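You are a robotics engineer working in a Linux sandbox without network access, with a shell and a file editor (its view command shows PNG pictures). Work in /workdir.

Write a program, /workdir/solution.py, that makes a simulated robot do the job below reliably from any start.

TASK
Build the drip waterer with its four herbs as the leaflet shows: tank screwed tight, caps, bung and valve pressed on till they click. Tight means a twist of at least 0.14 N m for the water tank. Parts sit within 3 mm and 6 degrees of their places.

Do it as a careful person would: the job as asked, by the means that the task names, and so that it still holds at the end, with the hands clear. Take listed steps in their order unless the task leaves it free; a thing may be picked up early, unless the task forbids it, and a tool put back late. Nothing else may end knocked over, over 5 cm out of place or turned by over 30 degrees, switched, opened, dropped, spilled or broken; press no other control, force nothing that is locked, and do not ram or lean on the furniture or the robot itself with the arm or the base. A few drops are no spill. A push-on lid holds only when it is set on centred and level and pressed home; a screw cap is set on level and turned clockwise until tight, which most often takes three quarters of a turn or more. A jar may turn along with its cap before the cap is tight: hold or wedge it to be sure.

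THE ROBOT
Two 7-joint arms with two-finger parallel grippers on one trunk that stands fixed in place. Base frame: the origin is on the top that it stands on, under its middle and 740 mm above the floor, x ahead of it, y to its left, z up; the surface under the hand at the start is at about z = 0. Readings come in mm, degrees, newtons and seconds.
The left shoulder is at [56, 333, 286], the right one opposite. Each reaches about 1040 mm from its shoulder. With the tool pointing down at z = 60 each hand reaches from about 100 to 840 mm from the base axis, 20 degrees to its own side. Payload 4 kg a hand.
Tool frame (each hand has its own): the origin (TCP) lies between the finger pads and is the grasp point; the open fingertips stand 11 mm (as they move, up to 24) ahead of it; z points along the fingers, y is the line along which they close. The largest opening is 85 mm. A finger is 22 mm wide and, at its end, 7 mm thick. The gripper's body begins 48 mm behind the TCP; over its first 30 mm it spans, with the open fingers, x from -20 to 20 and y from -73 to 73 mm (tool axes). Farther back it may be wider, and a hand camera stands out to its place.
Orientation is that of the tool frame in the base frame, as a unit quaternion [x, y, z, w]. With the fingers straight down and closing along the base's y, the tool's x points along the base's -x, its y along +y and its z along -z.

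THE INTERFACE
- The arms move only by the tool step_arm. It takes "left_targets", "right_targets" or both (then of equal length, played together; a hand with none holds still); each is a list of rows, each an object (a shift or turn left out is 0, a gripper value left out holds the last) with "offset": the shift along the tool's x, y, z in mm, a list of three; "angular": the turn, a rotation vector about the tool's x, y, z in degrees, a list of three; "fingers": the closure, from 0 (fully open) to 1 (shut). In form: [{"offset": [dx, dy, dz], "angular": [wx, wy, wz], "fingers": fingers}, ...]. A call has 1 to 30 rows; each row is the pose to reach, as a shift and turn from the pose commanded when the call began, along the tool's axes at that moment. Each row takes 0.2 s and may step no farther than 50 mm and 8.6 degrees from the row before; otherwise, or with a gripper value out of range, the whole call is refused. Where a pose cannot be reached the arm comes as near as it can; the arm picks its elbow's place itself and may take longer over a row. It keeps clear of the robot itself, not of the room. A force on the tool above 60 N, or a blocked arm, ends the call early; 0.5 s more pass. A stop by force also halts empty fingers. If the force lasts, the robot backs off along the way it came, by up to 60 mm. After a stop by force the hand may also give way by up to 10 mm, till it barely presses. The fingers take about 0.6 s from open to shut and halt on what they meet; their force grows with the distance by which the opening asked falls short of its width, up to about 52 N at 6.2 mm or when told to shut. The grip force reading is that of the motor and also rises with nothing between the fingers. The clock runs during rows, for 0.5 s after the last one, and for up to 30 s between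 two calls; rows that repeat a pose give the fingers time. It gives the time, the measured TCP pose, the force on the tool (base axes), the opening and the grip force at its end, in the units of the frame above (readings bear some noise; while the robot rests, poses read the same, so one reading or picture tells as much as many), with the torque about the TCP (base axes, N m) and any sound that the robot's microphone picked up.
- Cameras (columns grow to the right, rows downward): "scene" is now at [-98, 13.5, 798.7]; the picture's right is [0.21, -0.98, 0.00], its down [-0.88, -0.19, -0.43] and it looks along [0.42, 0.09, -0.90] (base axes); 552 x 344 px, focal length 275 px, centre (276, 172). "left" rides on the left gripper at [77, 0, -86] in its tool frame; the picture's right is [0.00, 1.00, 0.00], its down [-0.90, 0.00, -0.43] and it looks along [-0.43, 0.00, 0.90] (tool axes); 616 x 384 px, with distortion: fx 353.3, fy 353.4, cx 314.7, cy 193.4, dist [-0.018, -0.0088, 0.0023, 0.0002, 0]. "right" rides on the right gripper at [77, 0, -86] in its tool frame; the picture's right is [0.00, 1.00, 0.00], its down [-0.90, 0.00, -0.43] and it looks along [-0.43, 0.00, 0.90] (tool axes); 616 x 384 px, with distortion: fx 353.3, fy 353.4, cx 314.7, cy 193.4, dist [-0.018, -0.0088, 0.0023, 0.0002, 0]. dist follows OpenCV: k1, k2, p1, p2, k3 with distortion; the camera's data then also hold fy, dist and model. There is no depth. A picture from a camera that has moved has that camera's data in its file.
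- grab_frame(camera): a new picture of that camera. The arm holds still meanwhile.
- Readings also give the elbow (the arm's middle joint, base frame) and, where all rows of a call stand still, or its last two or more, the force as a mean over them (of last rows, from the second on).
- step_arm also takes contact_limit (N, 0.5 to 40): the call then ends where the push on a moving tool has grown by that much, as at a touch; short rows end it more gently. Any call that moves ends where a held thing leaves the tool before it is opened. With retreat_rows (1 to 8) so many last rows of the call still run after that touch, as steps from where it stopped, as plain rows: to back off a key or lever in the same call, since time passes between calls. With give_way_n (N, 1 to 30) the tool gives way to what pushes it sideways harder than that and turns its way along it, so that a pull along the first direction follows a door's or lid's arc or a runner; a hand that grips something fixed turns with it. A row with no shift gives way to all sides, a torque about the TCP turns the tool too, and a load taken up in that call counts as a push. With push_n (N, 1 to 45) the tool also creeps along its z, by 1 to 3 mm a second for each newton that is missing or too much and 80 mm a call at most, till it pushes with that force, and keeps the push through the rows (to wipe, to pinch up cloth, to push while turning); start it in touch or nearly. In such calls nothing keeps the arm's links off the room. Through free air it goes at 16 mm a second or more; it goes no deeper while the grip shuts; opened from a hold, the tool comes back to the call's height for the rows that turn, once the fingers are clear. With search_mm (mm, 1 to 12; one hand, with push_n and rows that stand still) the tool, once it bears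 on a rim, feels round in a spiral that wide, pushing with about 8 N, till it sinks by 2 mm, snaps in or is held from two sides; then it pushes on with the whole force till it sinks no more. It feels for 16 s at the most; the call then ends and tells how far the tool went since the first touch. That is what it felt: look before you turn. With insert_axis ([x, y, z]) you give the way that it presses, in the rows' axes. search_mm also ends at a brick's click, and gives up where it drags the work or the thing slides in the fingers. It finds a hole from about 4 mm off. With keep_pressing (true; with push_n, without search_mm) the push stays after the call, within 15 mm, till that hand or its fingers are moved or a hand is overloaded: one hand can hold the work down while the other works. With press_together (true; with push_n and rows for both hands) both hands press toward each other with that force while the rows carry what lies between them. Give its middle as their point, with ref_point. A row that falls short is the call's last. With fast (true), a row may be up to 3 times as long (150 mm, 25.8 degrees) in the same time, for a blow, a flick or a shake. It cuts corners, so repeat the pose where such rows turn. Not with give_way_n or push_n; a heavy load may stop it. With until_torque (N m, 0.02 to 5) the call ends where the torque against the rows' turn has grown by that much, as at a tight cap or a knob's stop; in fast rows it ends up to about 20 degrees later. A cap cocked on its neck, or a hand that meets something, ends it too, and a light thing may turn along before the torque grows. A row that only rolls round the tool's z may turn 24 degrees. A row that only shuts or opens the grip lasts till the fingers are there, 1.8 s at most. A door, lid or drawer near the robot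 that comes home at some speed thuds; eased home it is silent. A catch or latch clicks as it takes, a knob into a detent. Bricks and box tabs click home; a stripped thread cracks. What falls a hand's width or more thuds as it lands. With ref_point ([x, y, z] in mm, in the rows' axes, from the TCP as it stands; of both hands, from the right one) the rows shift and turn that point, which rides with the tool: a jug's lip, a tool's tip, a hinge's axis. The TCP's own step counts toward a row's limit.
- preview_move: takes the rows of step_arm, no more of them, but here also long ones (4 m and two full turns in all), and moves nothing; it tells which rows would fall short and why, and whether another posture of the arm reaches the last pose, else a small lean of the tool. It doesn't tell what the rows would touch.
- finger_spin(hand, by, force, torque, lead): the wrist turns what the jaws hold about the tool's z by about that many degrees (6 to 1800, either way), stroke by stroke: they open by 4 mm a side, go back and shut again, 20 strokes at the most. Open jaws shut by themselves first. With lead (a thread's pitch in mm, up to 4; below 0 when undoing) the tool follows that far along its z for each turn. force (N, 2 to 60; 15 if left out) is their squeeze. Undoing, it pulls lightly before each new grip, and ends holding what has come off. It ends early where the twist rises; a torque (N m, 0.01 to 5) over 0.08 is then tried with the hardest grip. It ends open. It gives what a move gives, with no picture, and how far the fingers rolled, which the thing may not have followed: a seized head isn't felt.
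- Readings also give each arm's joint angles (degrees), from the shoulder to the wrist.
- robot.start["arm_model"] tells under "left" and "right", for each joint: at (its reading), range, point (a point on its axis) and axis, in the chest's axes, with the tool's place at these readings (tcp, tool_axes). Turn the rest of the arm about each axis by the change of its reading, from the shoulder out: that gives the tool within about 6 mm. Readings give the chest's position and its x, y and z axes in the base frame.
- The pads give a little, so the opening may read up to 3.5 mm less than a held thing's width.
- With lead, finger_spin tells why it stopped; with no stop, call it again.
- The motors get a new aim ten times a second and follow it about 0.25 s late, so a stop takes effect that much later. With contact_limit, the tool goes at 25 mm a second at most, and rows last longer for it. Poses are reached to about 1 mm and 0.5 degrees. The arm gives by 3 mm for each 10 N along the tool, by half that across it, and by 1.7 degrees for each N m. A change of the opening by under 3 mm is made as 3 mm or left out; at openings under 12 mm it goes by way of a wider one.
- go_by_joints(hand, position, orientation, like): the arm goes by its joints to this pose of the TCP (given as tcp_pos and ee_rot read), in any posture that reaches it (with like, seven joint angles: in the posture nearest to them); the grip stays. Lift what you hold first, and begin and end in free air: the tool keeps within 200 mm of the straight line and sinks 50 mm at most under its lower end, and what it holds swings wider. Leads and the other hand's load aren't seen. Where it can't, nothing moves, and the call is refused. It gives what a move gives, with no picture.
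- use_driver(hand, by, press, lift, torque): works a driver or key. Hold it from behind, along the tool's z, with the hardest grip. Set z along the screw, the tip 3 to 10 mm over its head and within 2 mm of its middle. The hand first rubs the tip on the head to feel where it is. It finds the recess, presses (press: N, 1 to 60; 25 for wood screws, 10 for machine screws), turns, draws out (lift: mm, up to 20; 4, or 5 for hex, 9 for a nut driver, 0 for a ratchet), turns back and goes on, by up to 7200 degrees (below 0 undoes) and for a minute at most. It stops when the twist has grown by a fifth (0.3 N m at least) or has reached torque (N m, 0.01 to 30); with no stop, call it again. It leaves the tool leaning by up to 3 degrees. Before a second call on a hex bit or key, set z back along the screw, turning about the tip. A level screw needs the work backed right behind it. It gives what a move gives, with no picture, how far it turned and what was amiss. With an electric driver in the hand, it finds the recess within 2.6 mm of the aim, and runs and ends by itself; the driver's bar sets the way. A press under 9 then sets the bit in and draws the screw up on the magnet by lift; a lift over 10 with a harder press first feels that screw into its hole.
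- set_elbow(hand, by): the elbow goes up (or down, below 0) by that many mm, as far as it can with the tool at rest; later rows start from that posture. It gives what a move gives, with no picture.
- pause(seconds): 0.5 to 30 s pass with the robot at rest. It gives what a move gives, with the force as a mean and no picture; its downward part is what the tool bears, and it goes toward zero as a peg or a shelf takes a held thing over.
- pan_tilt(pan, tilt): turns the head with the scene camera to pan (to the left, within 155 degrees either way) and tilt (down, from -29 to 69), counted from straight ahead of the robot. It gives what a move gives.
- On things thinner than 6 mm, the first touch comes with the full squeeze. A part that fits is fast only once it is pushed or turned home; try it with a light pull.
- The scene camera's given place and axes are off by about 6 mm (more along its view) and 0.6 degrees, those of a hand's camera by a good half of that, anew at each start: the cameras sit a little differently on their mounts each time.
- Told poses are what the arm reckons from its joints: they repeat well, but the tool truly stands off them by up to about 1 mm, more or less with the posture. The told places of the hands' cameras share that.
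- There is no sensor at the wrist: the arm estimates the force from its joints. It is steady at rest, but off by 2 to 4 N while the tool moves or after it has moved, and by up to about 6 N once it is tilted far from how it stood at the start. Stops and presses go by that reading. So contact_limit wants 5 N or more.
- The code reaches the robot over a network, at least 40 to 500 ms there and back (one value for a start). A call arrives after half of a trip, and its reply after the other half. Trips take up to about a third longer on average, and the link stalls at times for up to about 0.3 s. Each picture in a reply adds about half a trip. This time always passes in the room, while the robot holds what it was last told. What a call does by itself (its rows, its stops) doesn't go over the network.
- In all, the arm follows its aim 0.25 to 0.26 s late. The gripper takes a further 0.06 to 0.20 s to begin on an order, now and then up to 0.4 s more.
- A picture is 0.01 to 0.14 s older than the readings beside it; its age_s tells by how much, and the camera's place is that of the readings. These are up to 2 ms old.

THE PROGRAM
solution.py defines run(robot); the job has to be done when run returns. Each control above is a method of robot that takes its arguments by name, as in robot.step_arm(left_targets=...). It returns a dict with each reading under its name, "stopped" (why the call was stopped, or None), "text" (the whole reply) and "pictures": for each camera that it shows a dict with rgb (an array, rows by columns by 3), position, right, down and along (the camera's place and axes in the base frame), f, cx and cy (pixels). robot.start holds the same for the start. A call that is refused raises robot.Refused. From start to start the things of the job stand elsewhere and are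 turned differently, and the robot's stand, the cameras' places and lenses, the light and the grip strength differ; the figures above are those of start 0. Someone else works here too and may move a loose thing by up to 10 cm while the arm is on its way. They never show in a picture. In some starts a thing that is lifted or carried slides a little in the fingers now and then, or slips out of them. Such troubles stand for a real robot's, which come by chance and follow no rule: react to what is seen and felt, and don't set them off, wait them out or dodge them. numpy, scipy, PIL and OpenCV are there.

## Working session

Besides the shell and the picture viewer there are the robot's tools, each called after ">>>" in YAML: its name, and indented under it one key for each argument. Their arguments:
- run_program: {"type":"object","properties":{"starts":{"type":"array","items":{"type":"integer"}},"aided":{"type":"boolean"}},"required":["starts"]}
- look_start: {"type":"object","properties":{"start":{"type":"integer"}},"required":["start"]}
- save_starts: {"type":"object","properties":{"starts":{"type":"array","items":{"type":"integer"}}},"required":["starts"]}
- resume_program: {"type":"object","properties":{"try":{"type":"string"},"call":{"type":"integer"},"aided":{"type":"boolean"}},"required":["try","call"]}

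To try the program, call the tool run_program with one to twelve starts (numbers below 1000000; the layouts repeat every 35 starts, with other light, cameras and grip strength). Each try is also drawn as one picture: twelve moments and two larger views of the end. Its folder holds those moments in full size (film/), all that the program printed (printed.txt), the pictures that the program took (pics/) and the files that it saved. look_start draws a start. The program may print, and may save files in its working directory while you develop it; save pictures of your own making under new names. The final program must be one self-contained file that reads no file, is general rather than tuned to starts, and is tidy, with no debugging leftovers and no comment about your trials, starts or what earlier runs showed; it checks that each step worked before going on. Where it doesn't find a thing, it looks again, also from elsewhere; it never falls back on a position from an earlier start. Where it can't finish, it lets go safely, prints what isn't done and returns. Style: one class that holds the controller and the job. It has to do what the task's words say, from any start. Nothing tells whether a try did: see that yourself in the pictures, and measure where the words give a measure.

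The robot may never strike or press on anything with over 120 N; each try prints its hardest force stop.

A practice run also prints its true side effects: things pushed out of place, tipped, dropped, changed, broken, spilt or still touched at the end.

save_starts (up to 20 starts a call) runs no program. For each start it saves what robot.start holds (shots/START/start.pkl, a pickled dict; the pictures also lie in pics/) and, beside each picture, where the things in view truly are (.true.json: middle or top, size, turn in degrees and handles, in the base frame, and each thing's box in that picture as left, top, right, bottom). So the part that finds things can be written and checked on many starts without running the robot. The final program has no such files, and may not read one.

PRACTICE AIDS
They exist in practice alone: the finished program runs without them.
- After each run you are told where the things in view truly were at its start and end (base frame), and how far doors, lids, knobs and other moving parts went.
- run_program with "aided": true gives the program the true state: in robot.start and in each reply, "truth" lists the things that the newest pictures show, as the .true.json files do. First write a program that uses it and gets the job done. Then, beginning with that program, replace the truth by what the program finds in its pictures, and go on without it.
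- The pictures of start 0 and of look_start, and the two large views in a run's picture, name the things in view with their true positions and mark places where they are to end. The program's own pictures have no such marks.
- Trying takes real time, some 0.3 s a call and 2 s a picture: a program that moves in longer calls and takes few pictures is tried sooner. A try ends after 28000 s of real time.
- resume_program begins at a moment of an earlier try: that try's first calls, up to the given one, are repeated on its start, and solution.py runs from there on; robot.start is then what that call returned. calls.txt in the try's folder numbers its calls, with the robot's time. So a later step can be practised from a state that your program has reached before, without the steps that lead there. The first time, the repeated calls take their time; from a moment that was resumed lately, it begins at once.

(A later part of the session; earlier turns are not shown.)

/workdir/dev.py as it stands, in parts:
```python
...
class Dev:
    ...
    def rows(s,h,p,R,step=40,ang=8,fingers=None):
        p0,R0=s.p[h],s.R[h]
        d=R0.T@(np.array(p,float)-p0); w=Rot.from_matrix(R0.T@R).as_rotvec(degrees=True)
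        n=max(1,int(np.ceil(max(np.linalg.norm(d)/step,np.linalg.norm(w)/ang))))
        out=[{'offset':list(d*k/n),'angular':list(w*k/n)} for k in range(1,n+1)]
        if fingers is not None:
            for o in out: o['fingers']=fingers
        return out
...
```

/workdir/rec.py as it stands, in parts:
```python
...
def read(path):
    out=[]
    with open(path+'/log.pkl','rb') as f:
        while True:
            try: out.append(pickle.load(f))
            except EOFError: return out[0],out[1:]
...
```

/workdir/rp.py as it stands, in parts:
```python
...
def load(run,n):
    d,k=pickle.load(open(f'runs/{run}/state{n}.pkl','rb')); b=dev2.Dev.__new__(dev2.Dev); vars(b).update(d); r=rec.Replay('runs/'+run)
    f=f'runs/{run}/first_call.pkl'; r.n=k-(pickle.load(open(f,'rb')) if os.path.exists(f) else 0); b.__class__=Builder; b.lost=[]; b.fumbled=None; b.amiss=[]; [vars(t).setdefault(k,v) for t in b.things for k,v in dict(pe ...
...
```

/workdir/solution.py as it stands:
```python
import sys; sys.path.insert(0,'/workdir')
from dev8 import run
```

>>> resume_program:
  try: "061_start133"
  call: 513
  aided: true

```text
start 133: the program ran to its end; ended at 1057 s after 29 calls; force stops 0; side effects: none; picture: runs/066_start133/film.png
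truly, at the start (base frame, mm): waterer base middle [302.0, -436.0, 22.0], turned -91.0 degrees; square post middle [462.0, -755.0, 79.0], turned -90.0 degrees; pipe cross middle [201.0, -182.0, 21.0], turned 125.0 degrees; potted herb middle [304.0, -774.0, 42.0], turned 90.0 degrees; dripper middle [567.0, -682.0, 6.0], turned -7.0 degrees; potted herb middle [223.0, -632.0, 42.0], turned 36.0 degrees; potted herb middle [336.0, -617.0, 42.0], turned -118.0 degrees; dripper middle [27.0, -685.0, 6.0], turned -10.0 degrees; potted herb middle [333.0, -851.0, 42.0], turned 102.0 degrees; dripper middle [312.0, -690.0, 6.0], turned 35.0 degrees; tank strainer middle [415.0, -213.0, 16.0], turned -164.0 degrees; tank lid middle [571.0, -142.0, 15.0], turned 73.0 degrees; dripper cap middle [129.0, -762.0, 10.0], turned 120.0 degrees; dripper cap middle [213.0, -723.0, 10.0], turned -70.0 degrees; dripper cap middle [561.0, -821.0, 10.0], turned 141.0 degrees; water tank middle [408.0, -75.0, 30.0], turned 84.0 degrees
truly, at the end (base frame, mm): waterer base middle [302.0, -436.0, 22.0], turned -91.0 degrees; square post middle [302.0, -436.0, 91.0], turned -3.0 degrees; pipe cross middle [303.0, -436.0, 169.0], turned 89.0 degrees; potted herb middle [243.0, -493.0, 58.0], turned 118.0 degrees; dripper middle [362.0, -379.0, 168.0], turned -112.0 degrees; potted herb middle [247.0, -377.0, 58.0], turned 36.0 degrees; potted herb middle [361.0, -380.0, 58.0], turned -104.0 degrees; potted herb middle [360.0, -496.0, 58.0], turned 116.0 degrees; dripper middle [246.0, -377.0, 168.0], turned -113.0 degrees; tank strainer middle [303.0, -436.0, 276.0], turned 90.0 degrees; tank lid middle [303.0, -436.0, 299.0], turned 57.0 degrees; dripper cap middle [362.0, -379.0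, 189.0], turned 7.0 degrees; dripper cap middle [246.0, -377.0, 189.0], turned 23.0 degrees; water tank middle [303.0, -436.0, 228.0], turned -92.0 degrees; air valve middle [303.0, -436.0, 317.0], turned 43.0 degrees; drain bung middle [224.0, -434.0, 31.0], turned 99.0 degrees
{'post': [(0.0, 0)], 'cross': [(1.0, 0)], 'herb': [(0.0, 0), (2.0, 0), (1.0, 0), (1.4, 0)], 'dripper': [(1.0, 0), (1.0, 0), (1.0, 0), (0.0, 0)], 'strainer': [(1.0, 0)], 'lid': [(1.0, 0)], 'cap': [(0.0, 0), (1.0, 0), (1.0, 0), (0.0, 0)], 'tank': [(1.0, 0)], 'valve': [(1.0, 0)], 'bung': [(0.0, 0)]}
```

>>> resume_program:
  try: "061_start134"
  call: 655
  aided: true

```text
refused: call: 1 to 653 in that try
```

>>> resume_program:
  try: "061_start135"
  call: 536
  aided: true

```text
start 135: the program ran to its end; ended at 1125 s after 35 calls; force stops 0; side effects: none; picture: runs/067_start135/film.png
truly, at the start (base frame, mm): waterer base middle [264.0, -441.0, 22.0], turned -83.0 degrees; square post middle [462.0, -755.0, 79.0], turned -90.0 degrees; pipe cross middle [196.0, -218.0, 21.0], turned -78.0 degrees; potted herb middle [560.0, -771.0, 42.0], turned -171.0 degrees; dripper middle [333.0, -789.0, 6.0], turned 156.0 degrees; potted herb middle [127.0, -711.0, 42.0], turned 19.0 degrees; dripper middle [332.0, -852.0, 6.0], turned -31.0 degrees; potted herb middle [222.0, -635.0, 42.0], turned -163.0 degrees; dripper middle [83.0, -622.0, 6.0], turned 27.0 degrees; potted herb middle [326.0, -699.0, 42.0], turned 54.0 degrees; dripper middle [461.0, -536.0, 6.0], turned 24.0 degrees; tank strainer middle [526.0, -61.0, 16.0], turned 103.0 degrees; tank lid middle [330.0, -237.0, 15.0], turned -172.0 degrees; dripper cap middle [152.0, -884.0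, 10.0], turned 103.0 degrees; dripper cap middle [279.0, -855.0, 10.0], turned 175.0 degrees; dripper cap middle [385.0, -881.0, 10.0], turned 155.0 degrees
truly, at the end (base frame, mm): waterer base middle [264.0, -441.0, 22.0], turned -83.0 degrees; square post middle [264.0, -441.0, 91.0], turned 6.0 degrees; pipe cross middle [264.0, -441.0, 169.0], turned -83.0 degrees; potted herb middle [329.0, -491.0, 58.0], turned -119.0 degrees; dripper middle [199.0, -390.0, 168.0], turned -175.0 degrees; potted herb middle [213.0, -506.0, 58.0], turned 101.0 degrees; potted herb middle [200.0, -390.0, 58.0], turned -126.0 degrees; potted herb middle [315.0, -377.0, 58.0], turned 119.0 degrees; dripper middle [314.0, -376.0, 168.0], turned 126.0 degrees; tank strainer middle [264.0, -441.0, 276.0], turned 66.0 degrees; dripper cap middle [199.0, -391.0, 189.0], turned -18.0 degrees; water tank middle [264.0, -441.0, 228.0], turned 128.0 degrees; drain bung middle [186.0, -451.0, 31.0], turned 9.0 degrees; waterer leaflet middle [619.0, -413.0, 133.0], turned -89.0 degrees
{'post': [(0.0, 0)], 'cross': [(0.0, 0)], 'herb': [(0.6, 0), (0.6, 0), (0.8, 0), (0.8, 0)], 'dripper': [(0.6, 0), (0.8, 0), (0.6, 0), (0.6, 0)], 'strainer': [(0.0, 0)], 'lid': [(1.4, 0)], 'cap': [(0.6, 0), (0.6, 0), (0.6, 0), (0.6, 0)], 'tank': [(0.0, 0)], 'valve': [(1.4, 1)], 'bung': [(0.6, 0)]}
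```

>>> resume_program:
  try: "061_start136"
  call: 615
  aided: true

```text
start 136: the program ran to its end; ended at 1238 s after 33 calls; force stops 0; side effects: none; picture: runs/068_start136/film.png
truly, at the start (base frame, mm): waterer base middle [309.0, -350.0, 22.0], turned -90.0 degrees; square post middle [462.0, -655.0, 79.0], turned -90.0 degrees; pipe cross middle [162.0, -119.0, 21.0], turned 32.0 degrees; potted herb middle [152.0, -346.0, 42.0], turned -114.0 degrees; dripper middle [360.0, -686.0, 6.0], turned -114.0 degrees; potted herb middle [88.0, -677.0, 42.0], turned 128.0 degrees; potted herb middle [357.0, -776.0, 42.0], turned -73.0 degrees; dripper middle [505.0, -697.0, 6.0], turned -10.0 degrees; potted herb middle [308.0, -590.0, 42.0], turned -145.0 degrees; dripper middle [32.0, -526.0, 6.0], turned 73.0 degrees; tank strainer middle [409.0, -80.0, 16.0], turned -139.0 degrees; tank lid middle [496.0, 34.0, 15.0], turned 94.0 degrees; dripper cap middle [186.0, -557.0, 10.0], turned 112.0 degrees; dripper cap middle [263.0, -505.0, 10.0], turned 66.0 degrees; dripper cap middle [281.0, -663.0, 10.0], turned -77.0 degrees; dripper cap middle [430.0, -769.0, 10.0], turned 167.0 degrees
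truly, at the end (base frame, mm): waterer base middle [309.0, -350.0, 22.0], turned -90.0 degrees; square post middle [309.0, -350.0, 91.0], turned -1.0 degrees; pipe cross middle [309.0, -350.0, 169.0], turned 0.0 degrees; potted herb middle [252.0, -292.0, 58.0], turned -84.0 degrees; dripper middle [251.0, -292.0, 168.0], turned -162.0 degrees; potted herb middle [251.0, -408.0, 58.0], turned 172.0 degrees; potted herb middle [367.0, -292.0, 58.0], turned 58.0 degrees; dripper middle [367.0, -292.0, 168.0], turned -19.0 degrees; potted herb middle [367.0, -409.0, 58.0], turned -129.0 degrees; tank lid middle [310.0, -349.0, 299.0], turned 34.0 degrees; dripper cap middle [251.0, -292.0, 189.0], turned -177.0 degrees; dripper cap middle [367.0, -292.0, 189.0], turned 144.0 degrees; water tank middle [309.0, -350.0, 228.0], turned -80.0 degrees; drain bung middle [231.0, -350.0, 31.0], turned 141.0 degrees; waterer leaflet middle [617.0, -372.0, 133.0], turned -90.0 degrees
{'post': [(0.0, 0)], 'cross': [(0.0, 0)], 'herb': [(1.0, 0), (0.0, 0), (0.0, 0), (1.0, 0)], 'dripper': [(0.0, 0), (0.0, 0), (0.0, 0), (0.0, 0)], 'strainer': [(1.4, 0)], 'lid': [(1.4, 0)], 'cap': [(0.0, 0), (0.0, 0), (0.0, 0), (0.0, 0)], 'tank': [(0.0, 0)], 'valve': [(1.4, 1)], 'bung': [(0.0, 0)]}
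```

>>> resume_program:
  try: "061_start138"
  call: 563
  aided: true

```text
refused: call: 1 to 562 in that try
```

>>> resume_program:
  try: "061_start139"
  call: 546
  aided: true

```text
start 139: the program ran to its end; ended at 1160 s after 38 calls; force stops 0; side effects: none; picture: runs/069_start139/film.png
truly, at the start (base frame, mm): waterer base middle [331.0, -420.0, 22.0], turned -86.0 degrees; square post middle [462.0, -755.0, 79.0], turned -90.0 degrees; pipe cross middle [284.0, -215.0, 21.0], turned -90.0 degrees; potted herb middle [143.0, -511.0, 42.0], turned -2.0 degrees; dripper middle [105.0, -736.0, 6.0], turned -19.0 degrees; potted herb middle [240.0, -616.0, 42.0], turned 88.0 degrees; potted herb middle [283.0, -859.0, 42.0], turned -42.0 degrees; dripper middle [79.0, -856.0, 6.0], turned -47.0 degrees; potted herb middle [330.0, -716.0, 42.0], turned 20.0 degrees; dripper middle [214.0, -852.0, 6.0], turned -22.0 degrees; tank strainer middle [412.0, -195.0, 16.0], turned -98.0 degrees; tank lid middle [144.0, -115.0, 15.0], turned 175.0 degrees; dripper cap middle [220.0, -686.0, 10.0], turned -40.0 degrees; dripper cap middle [105.0, -570.0, 10.0], turned 166.0 degrees; dripper cap middle [156.0, -617.0, 10.0], turned -72.0 degrees; dripper cap middle [157.0, -568.0, 10.0], turned -169.0 degrees
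truly, at the end (base frame, mm): waterer base middle [331.0, -420.0, 22.0], turned -86.0 degrees; pipe cross middle [331.0, -420.0, 169.0], turned -177.0 degrees; potted herb middle [269.0, -366.0, 58.0], turned 32.0 degrees; potted herb middle [276.0, -482.0, 58.0], turned 40.0 degrees; tank strainer middle [331.0, -421.0, 276.0], turned -65.0 degrees; tank lid middle [331.0, -420.0, 299.0], turned -152.0 degrees; dripper cap middle [276.0, -482.0, 189.0], turned -7.0 degrees; dripper cap middle [269.0, -366.0, 189.0], turned -4.0 degrees; water tank middle [331.0, -420.0, 228.0], turned -116.0 degrees; air valve middle [331.0, -420.0, 317.0], turned 63.0 degrees; waterer leaflet middle [602.0, -467.0, 133.0], turned -94.0 degrees
{'post': [(0.0, 0)], 'cross': [(0.0, 0)], 'herb': [(0.2, 0), (0.9, 0), (0.9, 0), (1.2, 0)], 'dripper': [(0.2, 0), (0.9, 0), (1.2, 0), (0.9, 0)], 'strainer': [(1.0, 0)], 'lid': [(0.0, 0)], 'cap': [(1.2, 0), (1.5, 0), (0.2, 0), (0.9, 0)], 'tank': [(0.0, 0)], 'bung': [(0.2, 0)], 'valve': [(0.0, 0)]}
```

>>> resume_program:
  try: "061_start129"
  call: 568
  aided: true

```text
start 129: the program ran to its end; ended at 1219 s after 69 calls; force stops 0; side effects: none; picture: runs/070_start129/film.png
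truly, at the start (base frame, mm): waterer base middle [238.0, 188.0, 22.0], turned 175.0 degrees; square post middle [462.0, -155.0, 79.0], turned -90.0 degrees; pipe cross middle [253.0, 457.0, 21.0], turned -68.0 degrees; potted herb middle [253.0, 28.0, 42.0], turned -2.0 degrees; dripper middle [392.0, -317.0, 6.0], turned 111.0 degrees; potted herb middle [282.0, -67.0, 42.0], turned 86.0 degrees; dripper middle [579.0, -144.0, 6.0], turned -147.0 degrees; potted herb middle [239.0, -291.0, 42.0], turned -177.0 degrees; dripper middle [263.0, -188.0, 6.0], turned 105.0 degrees; potted herb middle [23.0, -140.0, 42.0], turned -119.0 degrees; dripper middle [415.0, 43.0, 6.0], turned -125.0 degrees; tank strainer middle [397.0, 376.0, 16.0], turned 180.0 degrees; tank lid middle [540.0, 462.0, 15.0], turned -150.0 degrees; dripper cap middle [155.0, -172.0, 10.0], turned 101.0 degrees; dripper cap middle [349.0, -172.0, 10.0], turned 1.0 degrees; dripper cap middle [498.0, -258.0, 10.0], turned -118.0 degrees
truly, at the end (base frame, mm): waterer base middle [238.0, 189.0, 22.0], turned 173.0 degrees; square post middle [238.0, 188.0, 91.0], turned 172.0 degrees; pipe cross middle [238.0, 188.0, 169.0], turned -97.0 degrees; potted herb middle [175.0, 137.0, 58.0], turned -10.0 degrees; dripper middle [303.0, 239.0, 168.0], turned -61.0 degrees; potted herb middle [290.0, 124.0, 58.0], turned 79.0 degrees; dripper middle [289.0, 124.0, 168.0], turned -134.0 degrees; potted herb middle [304.0, 240.0, 58.0], turned 125.0 degrees; dripper middle [173.0, 138.0, 168.0], turned -89.0 degrees; potted herb middle [188.0, 253.0, 58.0], turned -155.0 degrees; dripper middle [188.0, 253.0, 168.0], turned -43.0 degrees; dripper cap middle [303.0, 239.0, 189.0], turned 79.0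 degrees; water tank middle [238.0, 188.0, 228.0], turned -38.0 degrees; drain bung middle [248.0, 266.0, 31.0], turned -168.0 degrees; waterer leaflet middle [593.0, 150.0, 133.0], turned -90.0 degrees
{'post': [(1.0, 0)], 'cross': [(1.0, 0)], 'herb': [(2.2, 0), (1.5, 0), (0.8, 0), (1.5, 0)], 'dripper': [(0.6, 0), (0.6, 0), (0.8, 0), (0.6, 0)], 'strainer': [(1.4, 0)], 'lid': [(1.4, 0)], 'cap': [(0.8, 0), (0.6, 0), (0.8, 0), (0.6, 0)], 'tank': [(1.0, 0)], 'valve': [(1.4, 0)], 'bung': [(0.4, 0)]}
```

```bash
cd /workdir && cp tmp/final_056.py solution.py && cmp solution.py runs/061_start139/solution.py && echo "solution.py is the tried final"
```

```text
solution.py is the tried final
```

```bash
cd /workdir && tail -qn1 runs/061_start13{4,8}/calls.txt; printf "import sys; sys.path.insert(0,'/workdir')\nfrom dev8 import run\n" > solution.py
```

```text
653 1354.0 s go_by_joints
562 1256.4 s go_by_joints
```

>>> resume_program:
  try: "061_start134"
  call: 653
  aided: true

```text
start 134: the program ran to its end; ended at 1421 s after 53 calls; force stops 0; side effects: none; picture: runs/071_start134/film.png
truly, at the start (base frame, mm): waterer base middle [258.0, -189.0, 22.0], turned 1.0 degrees; square post middle [412.0, -505.0, 79.0], turned -90.0 degrees; pipe cross middle [168.0, 94.0, 21.0], turned -96.0 degrees; potted herb middle [177.0, -406.0, 42.0], turned 175.0 degrees; dripper middle [52.0, -193.0, 6.0], turned -7.0 degrees; potted herb middle [297.0, -379.0, 42.0], turned -173.0 degrees; dripper middle [236.0, -336.0, 6.0], turned -3.0 degrees; potted herb middle [476.0, -617.0, 42.0], turned -141.0 degrees; dripper middle [524.0, -506.0, 6.0], turned 157.0 degrees; potted herb middle [164.0, -662.0, 42.0], turned 132.0 degrees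; tank strainer middle [399.0, 82.0, 16.0], turned -121.0 degrees; tank lid middle [356.0, -17.0, 15.0], turned -86.0 degrees; dripper cap middle [-43.0, -263.0, 10.0], turned 61.0 degrees; dripper cap middle [29.0, -486.0, 10.0], turned 167.0 degrees; dripper cap middle [-4.0, -374.0, 10.0], turned 97.0 degrees; dripper cap middle [94.0, -572.0, 10.0], turned 107.0 degrees
truly, at the end (base frame, mm): waterer base middle [258.0, -188.0, 22.0], turned 0.0 degrees; square post middle [258.0, -188.0, 91.0], turned -1.0 degrees; pipe cross middle [258.0, -188.0, 169.0], turned -90.0 degrees; potted herb middle [201.0, -247.0, 58.0], turned -170.0 degrees; potted herb middle [316.0, -246.0, 58.0], turned -174.0 degrees; potted herb middle [200.0, -130.0, 58.0], turned 71.0 degrees; dripper middle [200.0, -130.0, 168.0], turned -7.0 degrees; potted herb middle [317.0, -131.0, 58.0], turned -92.0 degrees; dripper middle [316.0, -246.0, 168.0], turned 175.0 degrees; tank strainer middle [259.0, -188.0, 276.0], turned -74.0 degrees; tank lid middle [258.0, -188.0, 299.0], turned -100.0 degrees; dripper cap middle [200.0, -130.0, 189.0], turned 168.0 degrees; dripper cap middle [200.0, -246.0, 189.0], turned -67.0 degrees; dripper cap middle [253.0, -157.0, 26.0], turned -151.0 degrees; dripper cap middle [316.0, -247.0, 189.0], turned 122.0 degrees; water tank middle [258.0, -188.0, 228.0], turned -87.0 degrees
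{'post': [(0.0, 0)], 'cross': [(0.0, 0)], 'herb': [(1.4, 0), (0.0, 0), (0.0, 0), (1.4, 0)], 'dripper': [(199.1, 85), (0.0, 0), (0.0, 0), (0.0, 0)], 'strainer': [(1.0, 0)], 'lid': [(0.0, 0)], 'cap': [(0.0, 0), (0.0, 0), (173.5, 0), (1.0, 0)], 'tank': [(0.0, 0)], 'valve': [(0.0, 0)]}
```

>>> resume_program:
  try: "061_start138"
  call: 562
  aided: true

```text
start 138: the program ran to its end; ended at 1337 s after 49 calls; force stops 0; side effects: none; picture: runs/072_start138/film.png
truly, at the start (base frame, mm): waterer base middle [309.0, -179.0, 22.0], turned -90.0 degrees; square post middle [462.0, -455.0, 79.0], turned -90.0 degrees; pipe cross middle [180.0, 180.0, 21.0], turned 97.0 degrees; potted herb middle [36.0, -445.0, 42.0], turned -98.0 degrees; dripper middle [263.0, -352.0, 6.0], turned -164.0 degrees; potted herb middle [147.0, -260.0, 42.0], turned 34.0 degrees; potted herb middle [438.0, -582.0, 42.0], turned -139.0 degrees; dripper middle [336.0, -393.0, 6.0], turned -83.0 degrees; tank strainer middle [433.0, 10.0, 16.0], turned -177.0 degrees; tank lid middle [368.0, 236.0, 15.0], turned 116.0 degrees; dripper cap middle [340.0, -457.0, 10.0], turned -166.0 degrees; dripper cap middle [283.0, -566.0, 10.0], turned -40.0 degrees; dripper cap middle [456.0, -228.0, 10.0], turned -44.0 degrees; dripper cap middle [141.0, -327.0, 10.0], turned 105.0 degrees; water tank middle [217.0, -1.0, 30.0], turned -29.0 degrees; air valve middle [448.0, -105.0, 9.0], turned -8.0 degrees
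truly, at the end (base frame, mm): waterer base middle [309.0, -179.0, 22.0], turned -90.0 degrees; square post middle [309.0, -179.0, 91.0], turned -1.0 degrees; pipe cross middle [309.0, -179.0, 169.0], turned 90.0 degrees; potted herb middle [250.0, -120.0, 58.0], turned 21.0 degrees; dripper middle [251.0, -120.0, 168.0], turned -167.0 degrees; potted herb middle [367.0, -238.0, 58.0], turned -40.0 degrees; potted herb middle [368.0, -122.0, 58.0], turned -80.0 degrees; potted herb middle [250.0, -236.0, 58.0], turned 93.0 degrees; dripper middle [367.0, -121.0, 168.0], turned -40.0 degrees; dripper cap middle [367.0, -121.0, 190.0], turned 93.0 degrees; dripper cap middle [251.0, -120.0, 189.0], turned 74.0 degrees; water tank middle [309.0, -179.0, 228.0], turned -62.0 degrees; drain bung middle [231.0, -178.0, 31.0], turned -140.0 degrees
{'post': [(0.0, 0)], 'cross': [(0.0, 0)], 'herb': [(1.4, 0), (1.0, 0), (1.4, 0), (1.4, 0)], 'dripper': [(1.0, 0), (1.4, 0), (0.0, 0), (1.0, 0)], 'strainer': [(1.4, 0)], 'lid': [(2.2, 0)], 'cap': [(1.0, 0), (1.0, 0), (1.4, 0), (1.0, 0)], 'tank': [(0.0, 0)], 'valve': [(2.2, 0)], 'bung': [(0.0, 0)]}
```

```bash
cd /workdir && cp tmp/final_056.py solution.py && cmp solution.py runs/061_start139/solution.py && echo "solution.py is the tried final"
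echo "-- imports / files / debugging words"; grep -nE "^(import|from) |open\(|pickle|truth|workdir|note\(|TODO" solution.py | head -20
echo "-- prints"; grep -n "print(" solution.py
echo "-- classes"; grep -n "^class " solution.py
echo "-- comments"; grep -nE "#" solution.py | grep -v -- "# ---" | cut -c1-150
echo "-- unused names"; python3 - <<'E'
import ast,re
s=open('/workdir/solution.py').read(); t=ast.parse(s)
names={n.name for n in ast.walk(t) if isinstance(n,ast.FunctionDef)}|{x.id for n in t.body if isinstance(n,ast.Assign) for g in n.targets for x in ast.walk(g) if isinstance(x,ast.Name)}
print([n for n in names if len(re.findall(r'\b'+n+r'\b',s))<2])
E
```

```text
solution.py is the tried final
-- imports / files / debugging words
7:import itertools
8:from types import SimpleNamespace as Record
10:import cv2
11:import numpy as np
12:from scipy.sparse.csgraph import dijkstra
13:from scipy.spatial.distance import cdist
14:from scipy.spatial.transform import Rotation
-- prints
1965:                print(f"Trying again, as {trouble}.")
1984:            print(f"Stopped, as {trouble}. Not fitted: {', '.join(step.kind for step in steps)}.")
1988:            print(f"The hands aren't put away, as {trouble}.")
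-- classes
767:class Builder:
-- comments
491:    # One more unknown moves all edges outward alike, so that a slightly wrong size isn't read as distance.
584:        # Upright, the clear tank shows only its rim and, through its mouth, its floor.
791:        arm.limits[:3] = [-155, 155], [-55, 126], [-155, 155]  # beyond these, the robot may pick another posture
1312:            if 2.5 * seen.quality > seen.shown < 0.7:  # the bit that shows mustn't be taken for something else
1425:        if fit.support > 0.75 and thing.kind != "tank":  # a tank's long sides fit anywhere along them
1479:                    blind = 22 * seated * np.exp(-((lean + 52) / 28) ** 2)  # the fingers would hide the seat
1485:                high = seated or kind == "cross"  # held any lower, the cross's arms wedge on the fingers
1902:            self.things.append(thing)  # it has left the fingers over its seat, and may have got there
-- unused names
['__init__', 'run']
```

```bash
cd /workdir && cat > t103.py <<'E'
"""crops of each corner of the cross from a try's own pictures: the last ones before the caps and the last ones after"""
import sys,glob,cv2,json,numpy as np
run,bx,by,yaw=sys.argv[1],*map(float,sys.argv[2:5])
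a=np.radians(yaw); R=np.array([[np.cos(a),-np.sin(a)],[np.sin(a),np.cos(a)]]); rows=[]
for c in ((58,58),(58,-58),(-58,-58),(-58,58)):
    p=np.r_[R@c+[bx,by],186]; tiles=[]
    for f in sorted(glob.glob(f'runs/{run}/pics/*.json')):
        if 'scene' in f or 'true' in f: continue
        j=json.load(open(f)); d=p-j['position']; z=d@j['along']
        if not 60<z<330: continue
        u,v=j['cx']+j['f']*(d@j['right'])/z,j['cy']+j['f']*(d@j['down'])/z
        if 25<u<590 and 25<v<360:
            r=int(j['f']*30/z); im=cv2.getRectSubPix(cv2.imread(f[:-5]+'.png'),(2*r,2*r),(float(u),float(v)))
            im=cv2.resize(np.clip((im/255.)**0.6*255,0,255).astype(np.uint8),(100,100)); cv2.putText(im,f.split('/')[-1][:3],(2,11),0,0.4,(0,255,255),1); tiles.append(im)
    tiles=tiles[-26:]; tiles=[np.zeros((100,100,3),np.uint8)]*(26-len(tiles))+tiles
    head=np.zeros((18,1300,3),np.uint8); cv2.putText(head,str(p[:2].round()),(2,14),0,0.5,(255,255,255),1); rows+=[head,np.hstack(tiles[:13]),np.hstack(tiles[13:])]
cv2.imwrite('tmp/a.png',np.vstack(rows))
E
python3 t103.py 061_start134 258 -189 1; head -3 runs/071_start134/calls.txt; wc -l runs/071_start134/calls.txt; grep -ci refus runs/061_start134/calls.txt; for a in "130 063" "131 064" "134 071" "138 072"; do set -- $a; echo $1 "try ends: $(tail -1 runs/061_start$1/calls.txt)"; n=$(wc -l < runs/061_start$1/calls.txt); echo "   replay: $(sed -n ${n}p runs/$2_start$1/calls.txt)"; done; diff <(cut -d' ' -f1,2,4 runs/061_start134/calls.txt) <(cut -d' ' -f1,2,4 runs/071_start134/calls.txt) | head -6
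```

```text
1 1.5 s pan_tilt
2 1.5 s grab_frame
3 3.2 s pan_tilt
706 runs/071_start134/calls.txt
0
130 try ends: 648 1516.7 s go_by_joints
   replay: 648 1516.7 s go_by_joints
131 try ends: 483 971.8 s go_by_joints
   replay: 483 971.8 s go_by_joints
134 try ends: 653 1354.0 s go_by_joints
   replay: 653 1347.5 s go_by_joints
138 try ends: 562 1256.4 s go_by_joints
   replay: 562 1258.9 s go_by_joints
268,269c268,269
< 268 472.4 go_by_joints
< 269 474.3 go_by_joints
---
> 268 472.3 go_by_joints
> 269 474.2 go_by_joints
```

View /workdir/tmp/a.png

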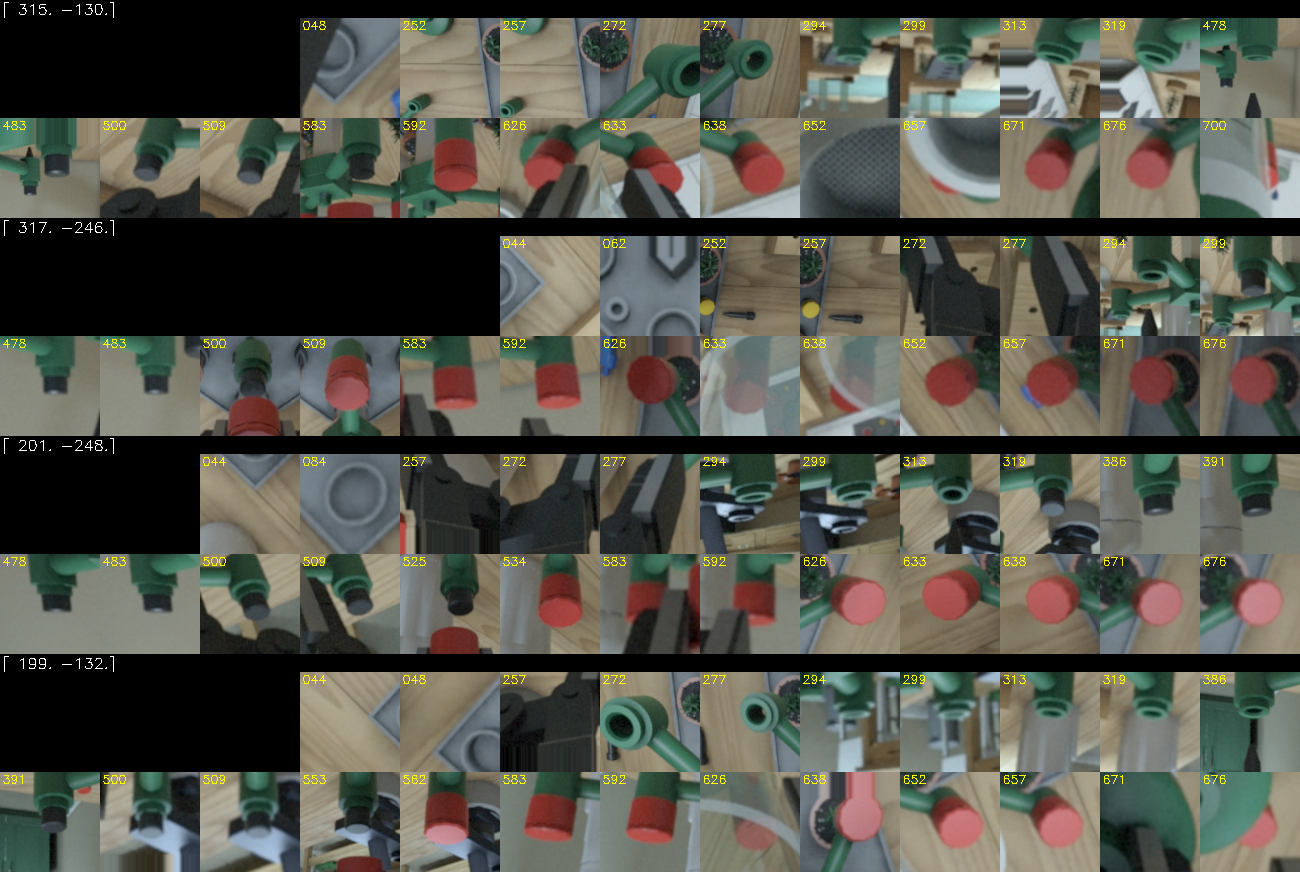

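```bash
cd /workdir && cat > t104.py <<'E'
"""for each try and corner: the try's own picture just before the cap goes on, and the one just after"""
import glob,cv2,json,numpy as np
B={116:(309,50,0),117:(294,54,1),118:(330,60,2),119:(309,50,0),120:(310,132,3),121:(216,64,0),122:(224,159,168),123:(309,-350,0),124:(222,142,0),125:(300,95,1),126:(309,150,0),127:(312,-338,3),
128:(323,59,-3),129:(238,189,173),130:(306,-435,-2),131:(263,-414,1),132:(349,-254,8),133:(302,-436,-1),134:(258,-189,1),135:(264,-441,7),136:(309,-350,0),137:(203,76,85),138:(309,-179,0),139:(331,-420,4)}
S=80; rows=[]
for s,(bx,by,yaw) in B.items():
    run=f"{'056' if s<128 else '061'}_start{s}"; a=np.radians(yaw); R=np.array([[np.cos(a),-np.sin(a)],[np.sin(a),np.cos(a)]]); row=[]
    J=[(f,json.load(open(f))) for f in sorted(glob.glob(f'runs/{run}/pics/*.json')) if 'scene' not in f and 'true' not in f]
    for c in ((58,58),(58,-58),(-58,-58),(-58,58)):
        p=np.r_[R@c+[bx,by],189]; T=[]
        for f,j in J:
            d=p-j['position']; z=d@j['along']
            if not 60<z<260: continue
            u,v=j['cx']+j['f']*(d@j['right'])/z,j['cy']+j['f']*(d@j['down'])/z
            if 225<u<405 and 0<v<384:
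                r=int(j['f']*26/z); im=cv2.resize(cv2.getRectSubPix(cv2.imread(f[:-5]+'.png'),(2*r,2*r),(float(u),float(v))),(S,S)); m=np.median(im[32:48,32:48].reshape(-1,3),0)
                T.append((m[2]>1.7*m[1]+8 and m[2]>1.7*m[0]+8 and m[1]<1.35*m[0]+5,np.clip((im/255.)**0.6*255,0,255).astype(np.uint8)))
        k=next((k for k in range(1,len(T)) if T[k][0] and not T[k-1][0]),None)
        row+=[T[k-1][1],T[k][1]] if k else [np.zeros((S,S,3),np.uint8)]*2
    row=np.hstack(row+[np.full((S,8,3),255,np.uint8)]); cv2.putText(row,str(s),(2,12),0,0.45,(0,255,255),1); rows.append(row)
cv2.imwrite('tmp/a.png',np.hstack([np.vstack(rows[:12]),np.vstack(rows[12:])]))
E
python3 t104.py
```

```text
(no output)
```

View /workdir/tmp/a.png

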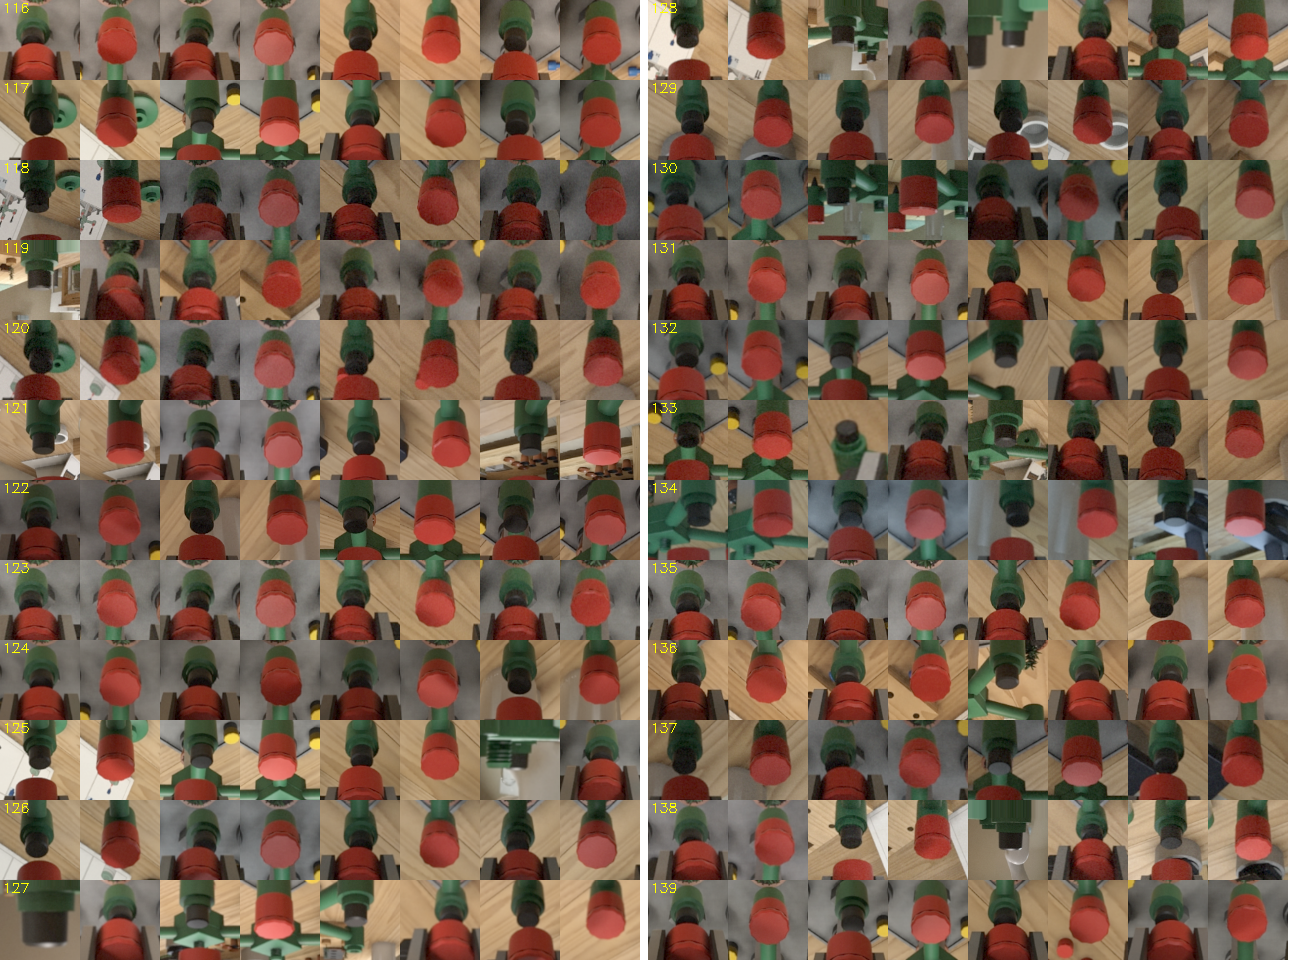

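```bash
cd /workdir && for d in runs/056_start* runs/061_start*; do cmp -s solution.py $d/solution.py && echo same; done | wc -l; python3 -m py_compile solution.py && echo compiles; cat runs/056_start*/printed.txt runs/061_start*/printed.txt | sort | uniq -c
```

```text
24
compiles
      1 Trying again, as the cap doesn't go in.
      1 Trying again, as the cap slipped out of the fingers.
      2 Trying again, as the dripper is out of reach.
      2 Trying again, as the dripper slipped out of the fingers.
      3 Trying again, as the herb slipped out of the fingers.
      1 Trying again, as the post slipped out of the fingers.
      1 Trying again, as the strainer slipped out of the fingers.
```

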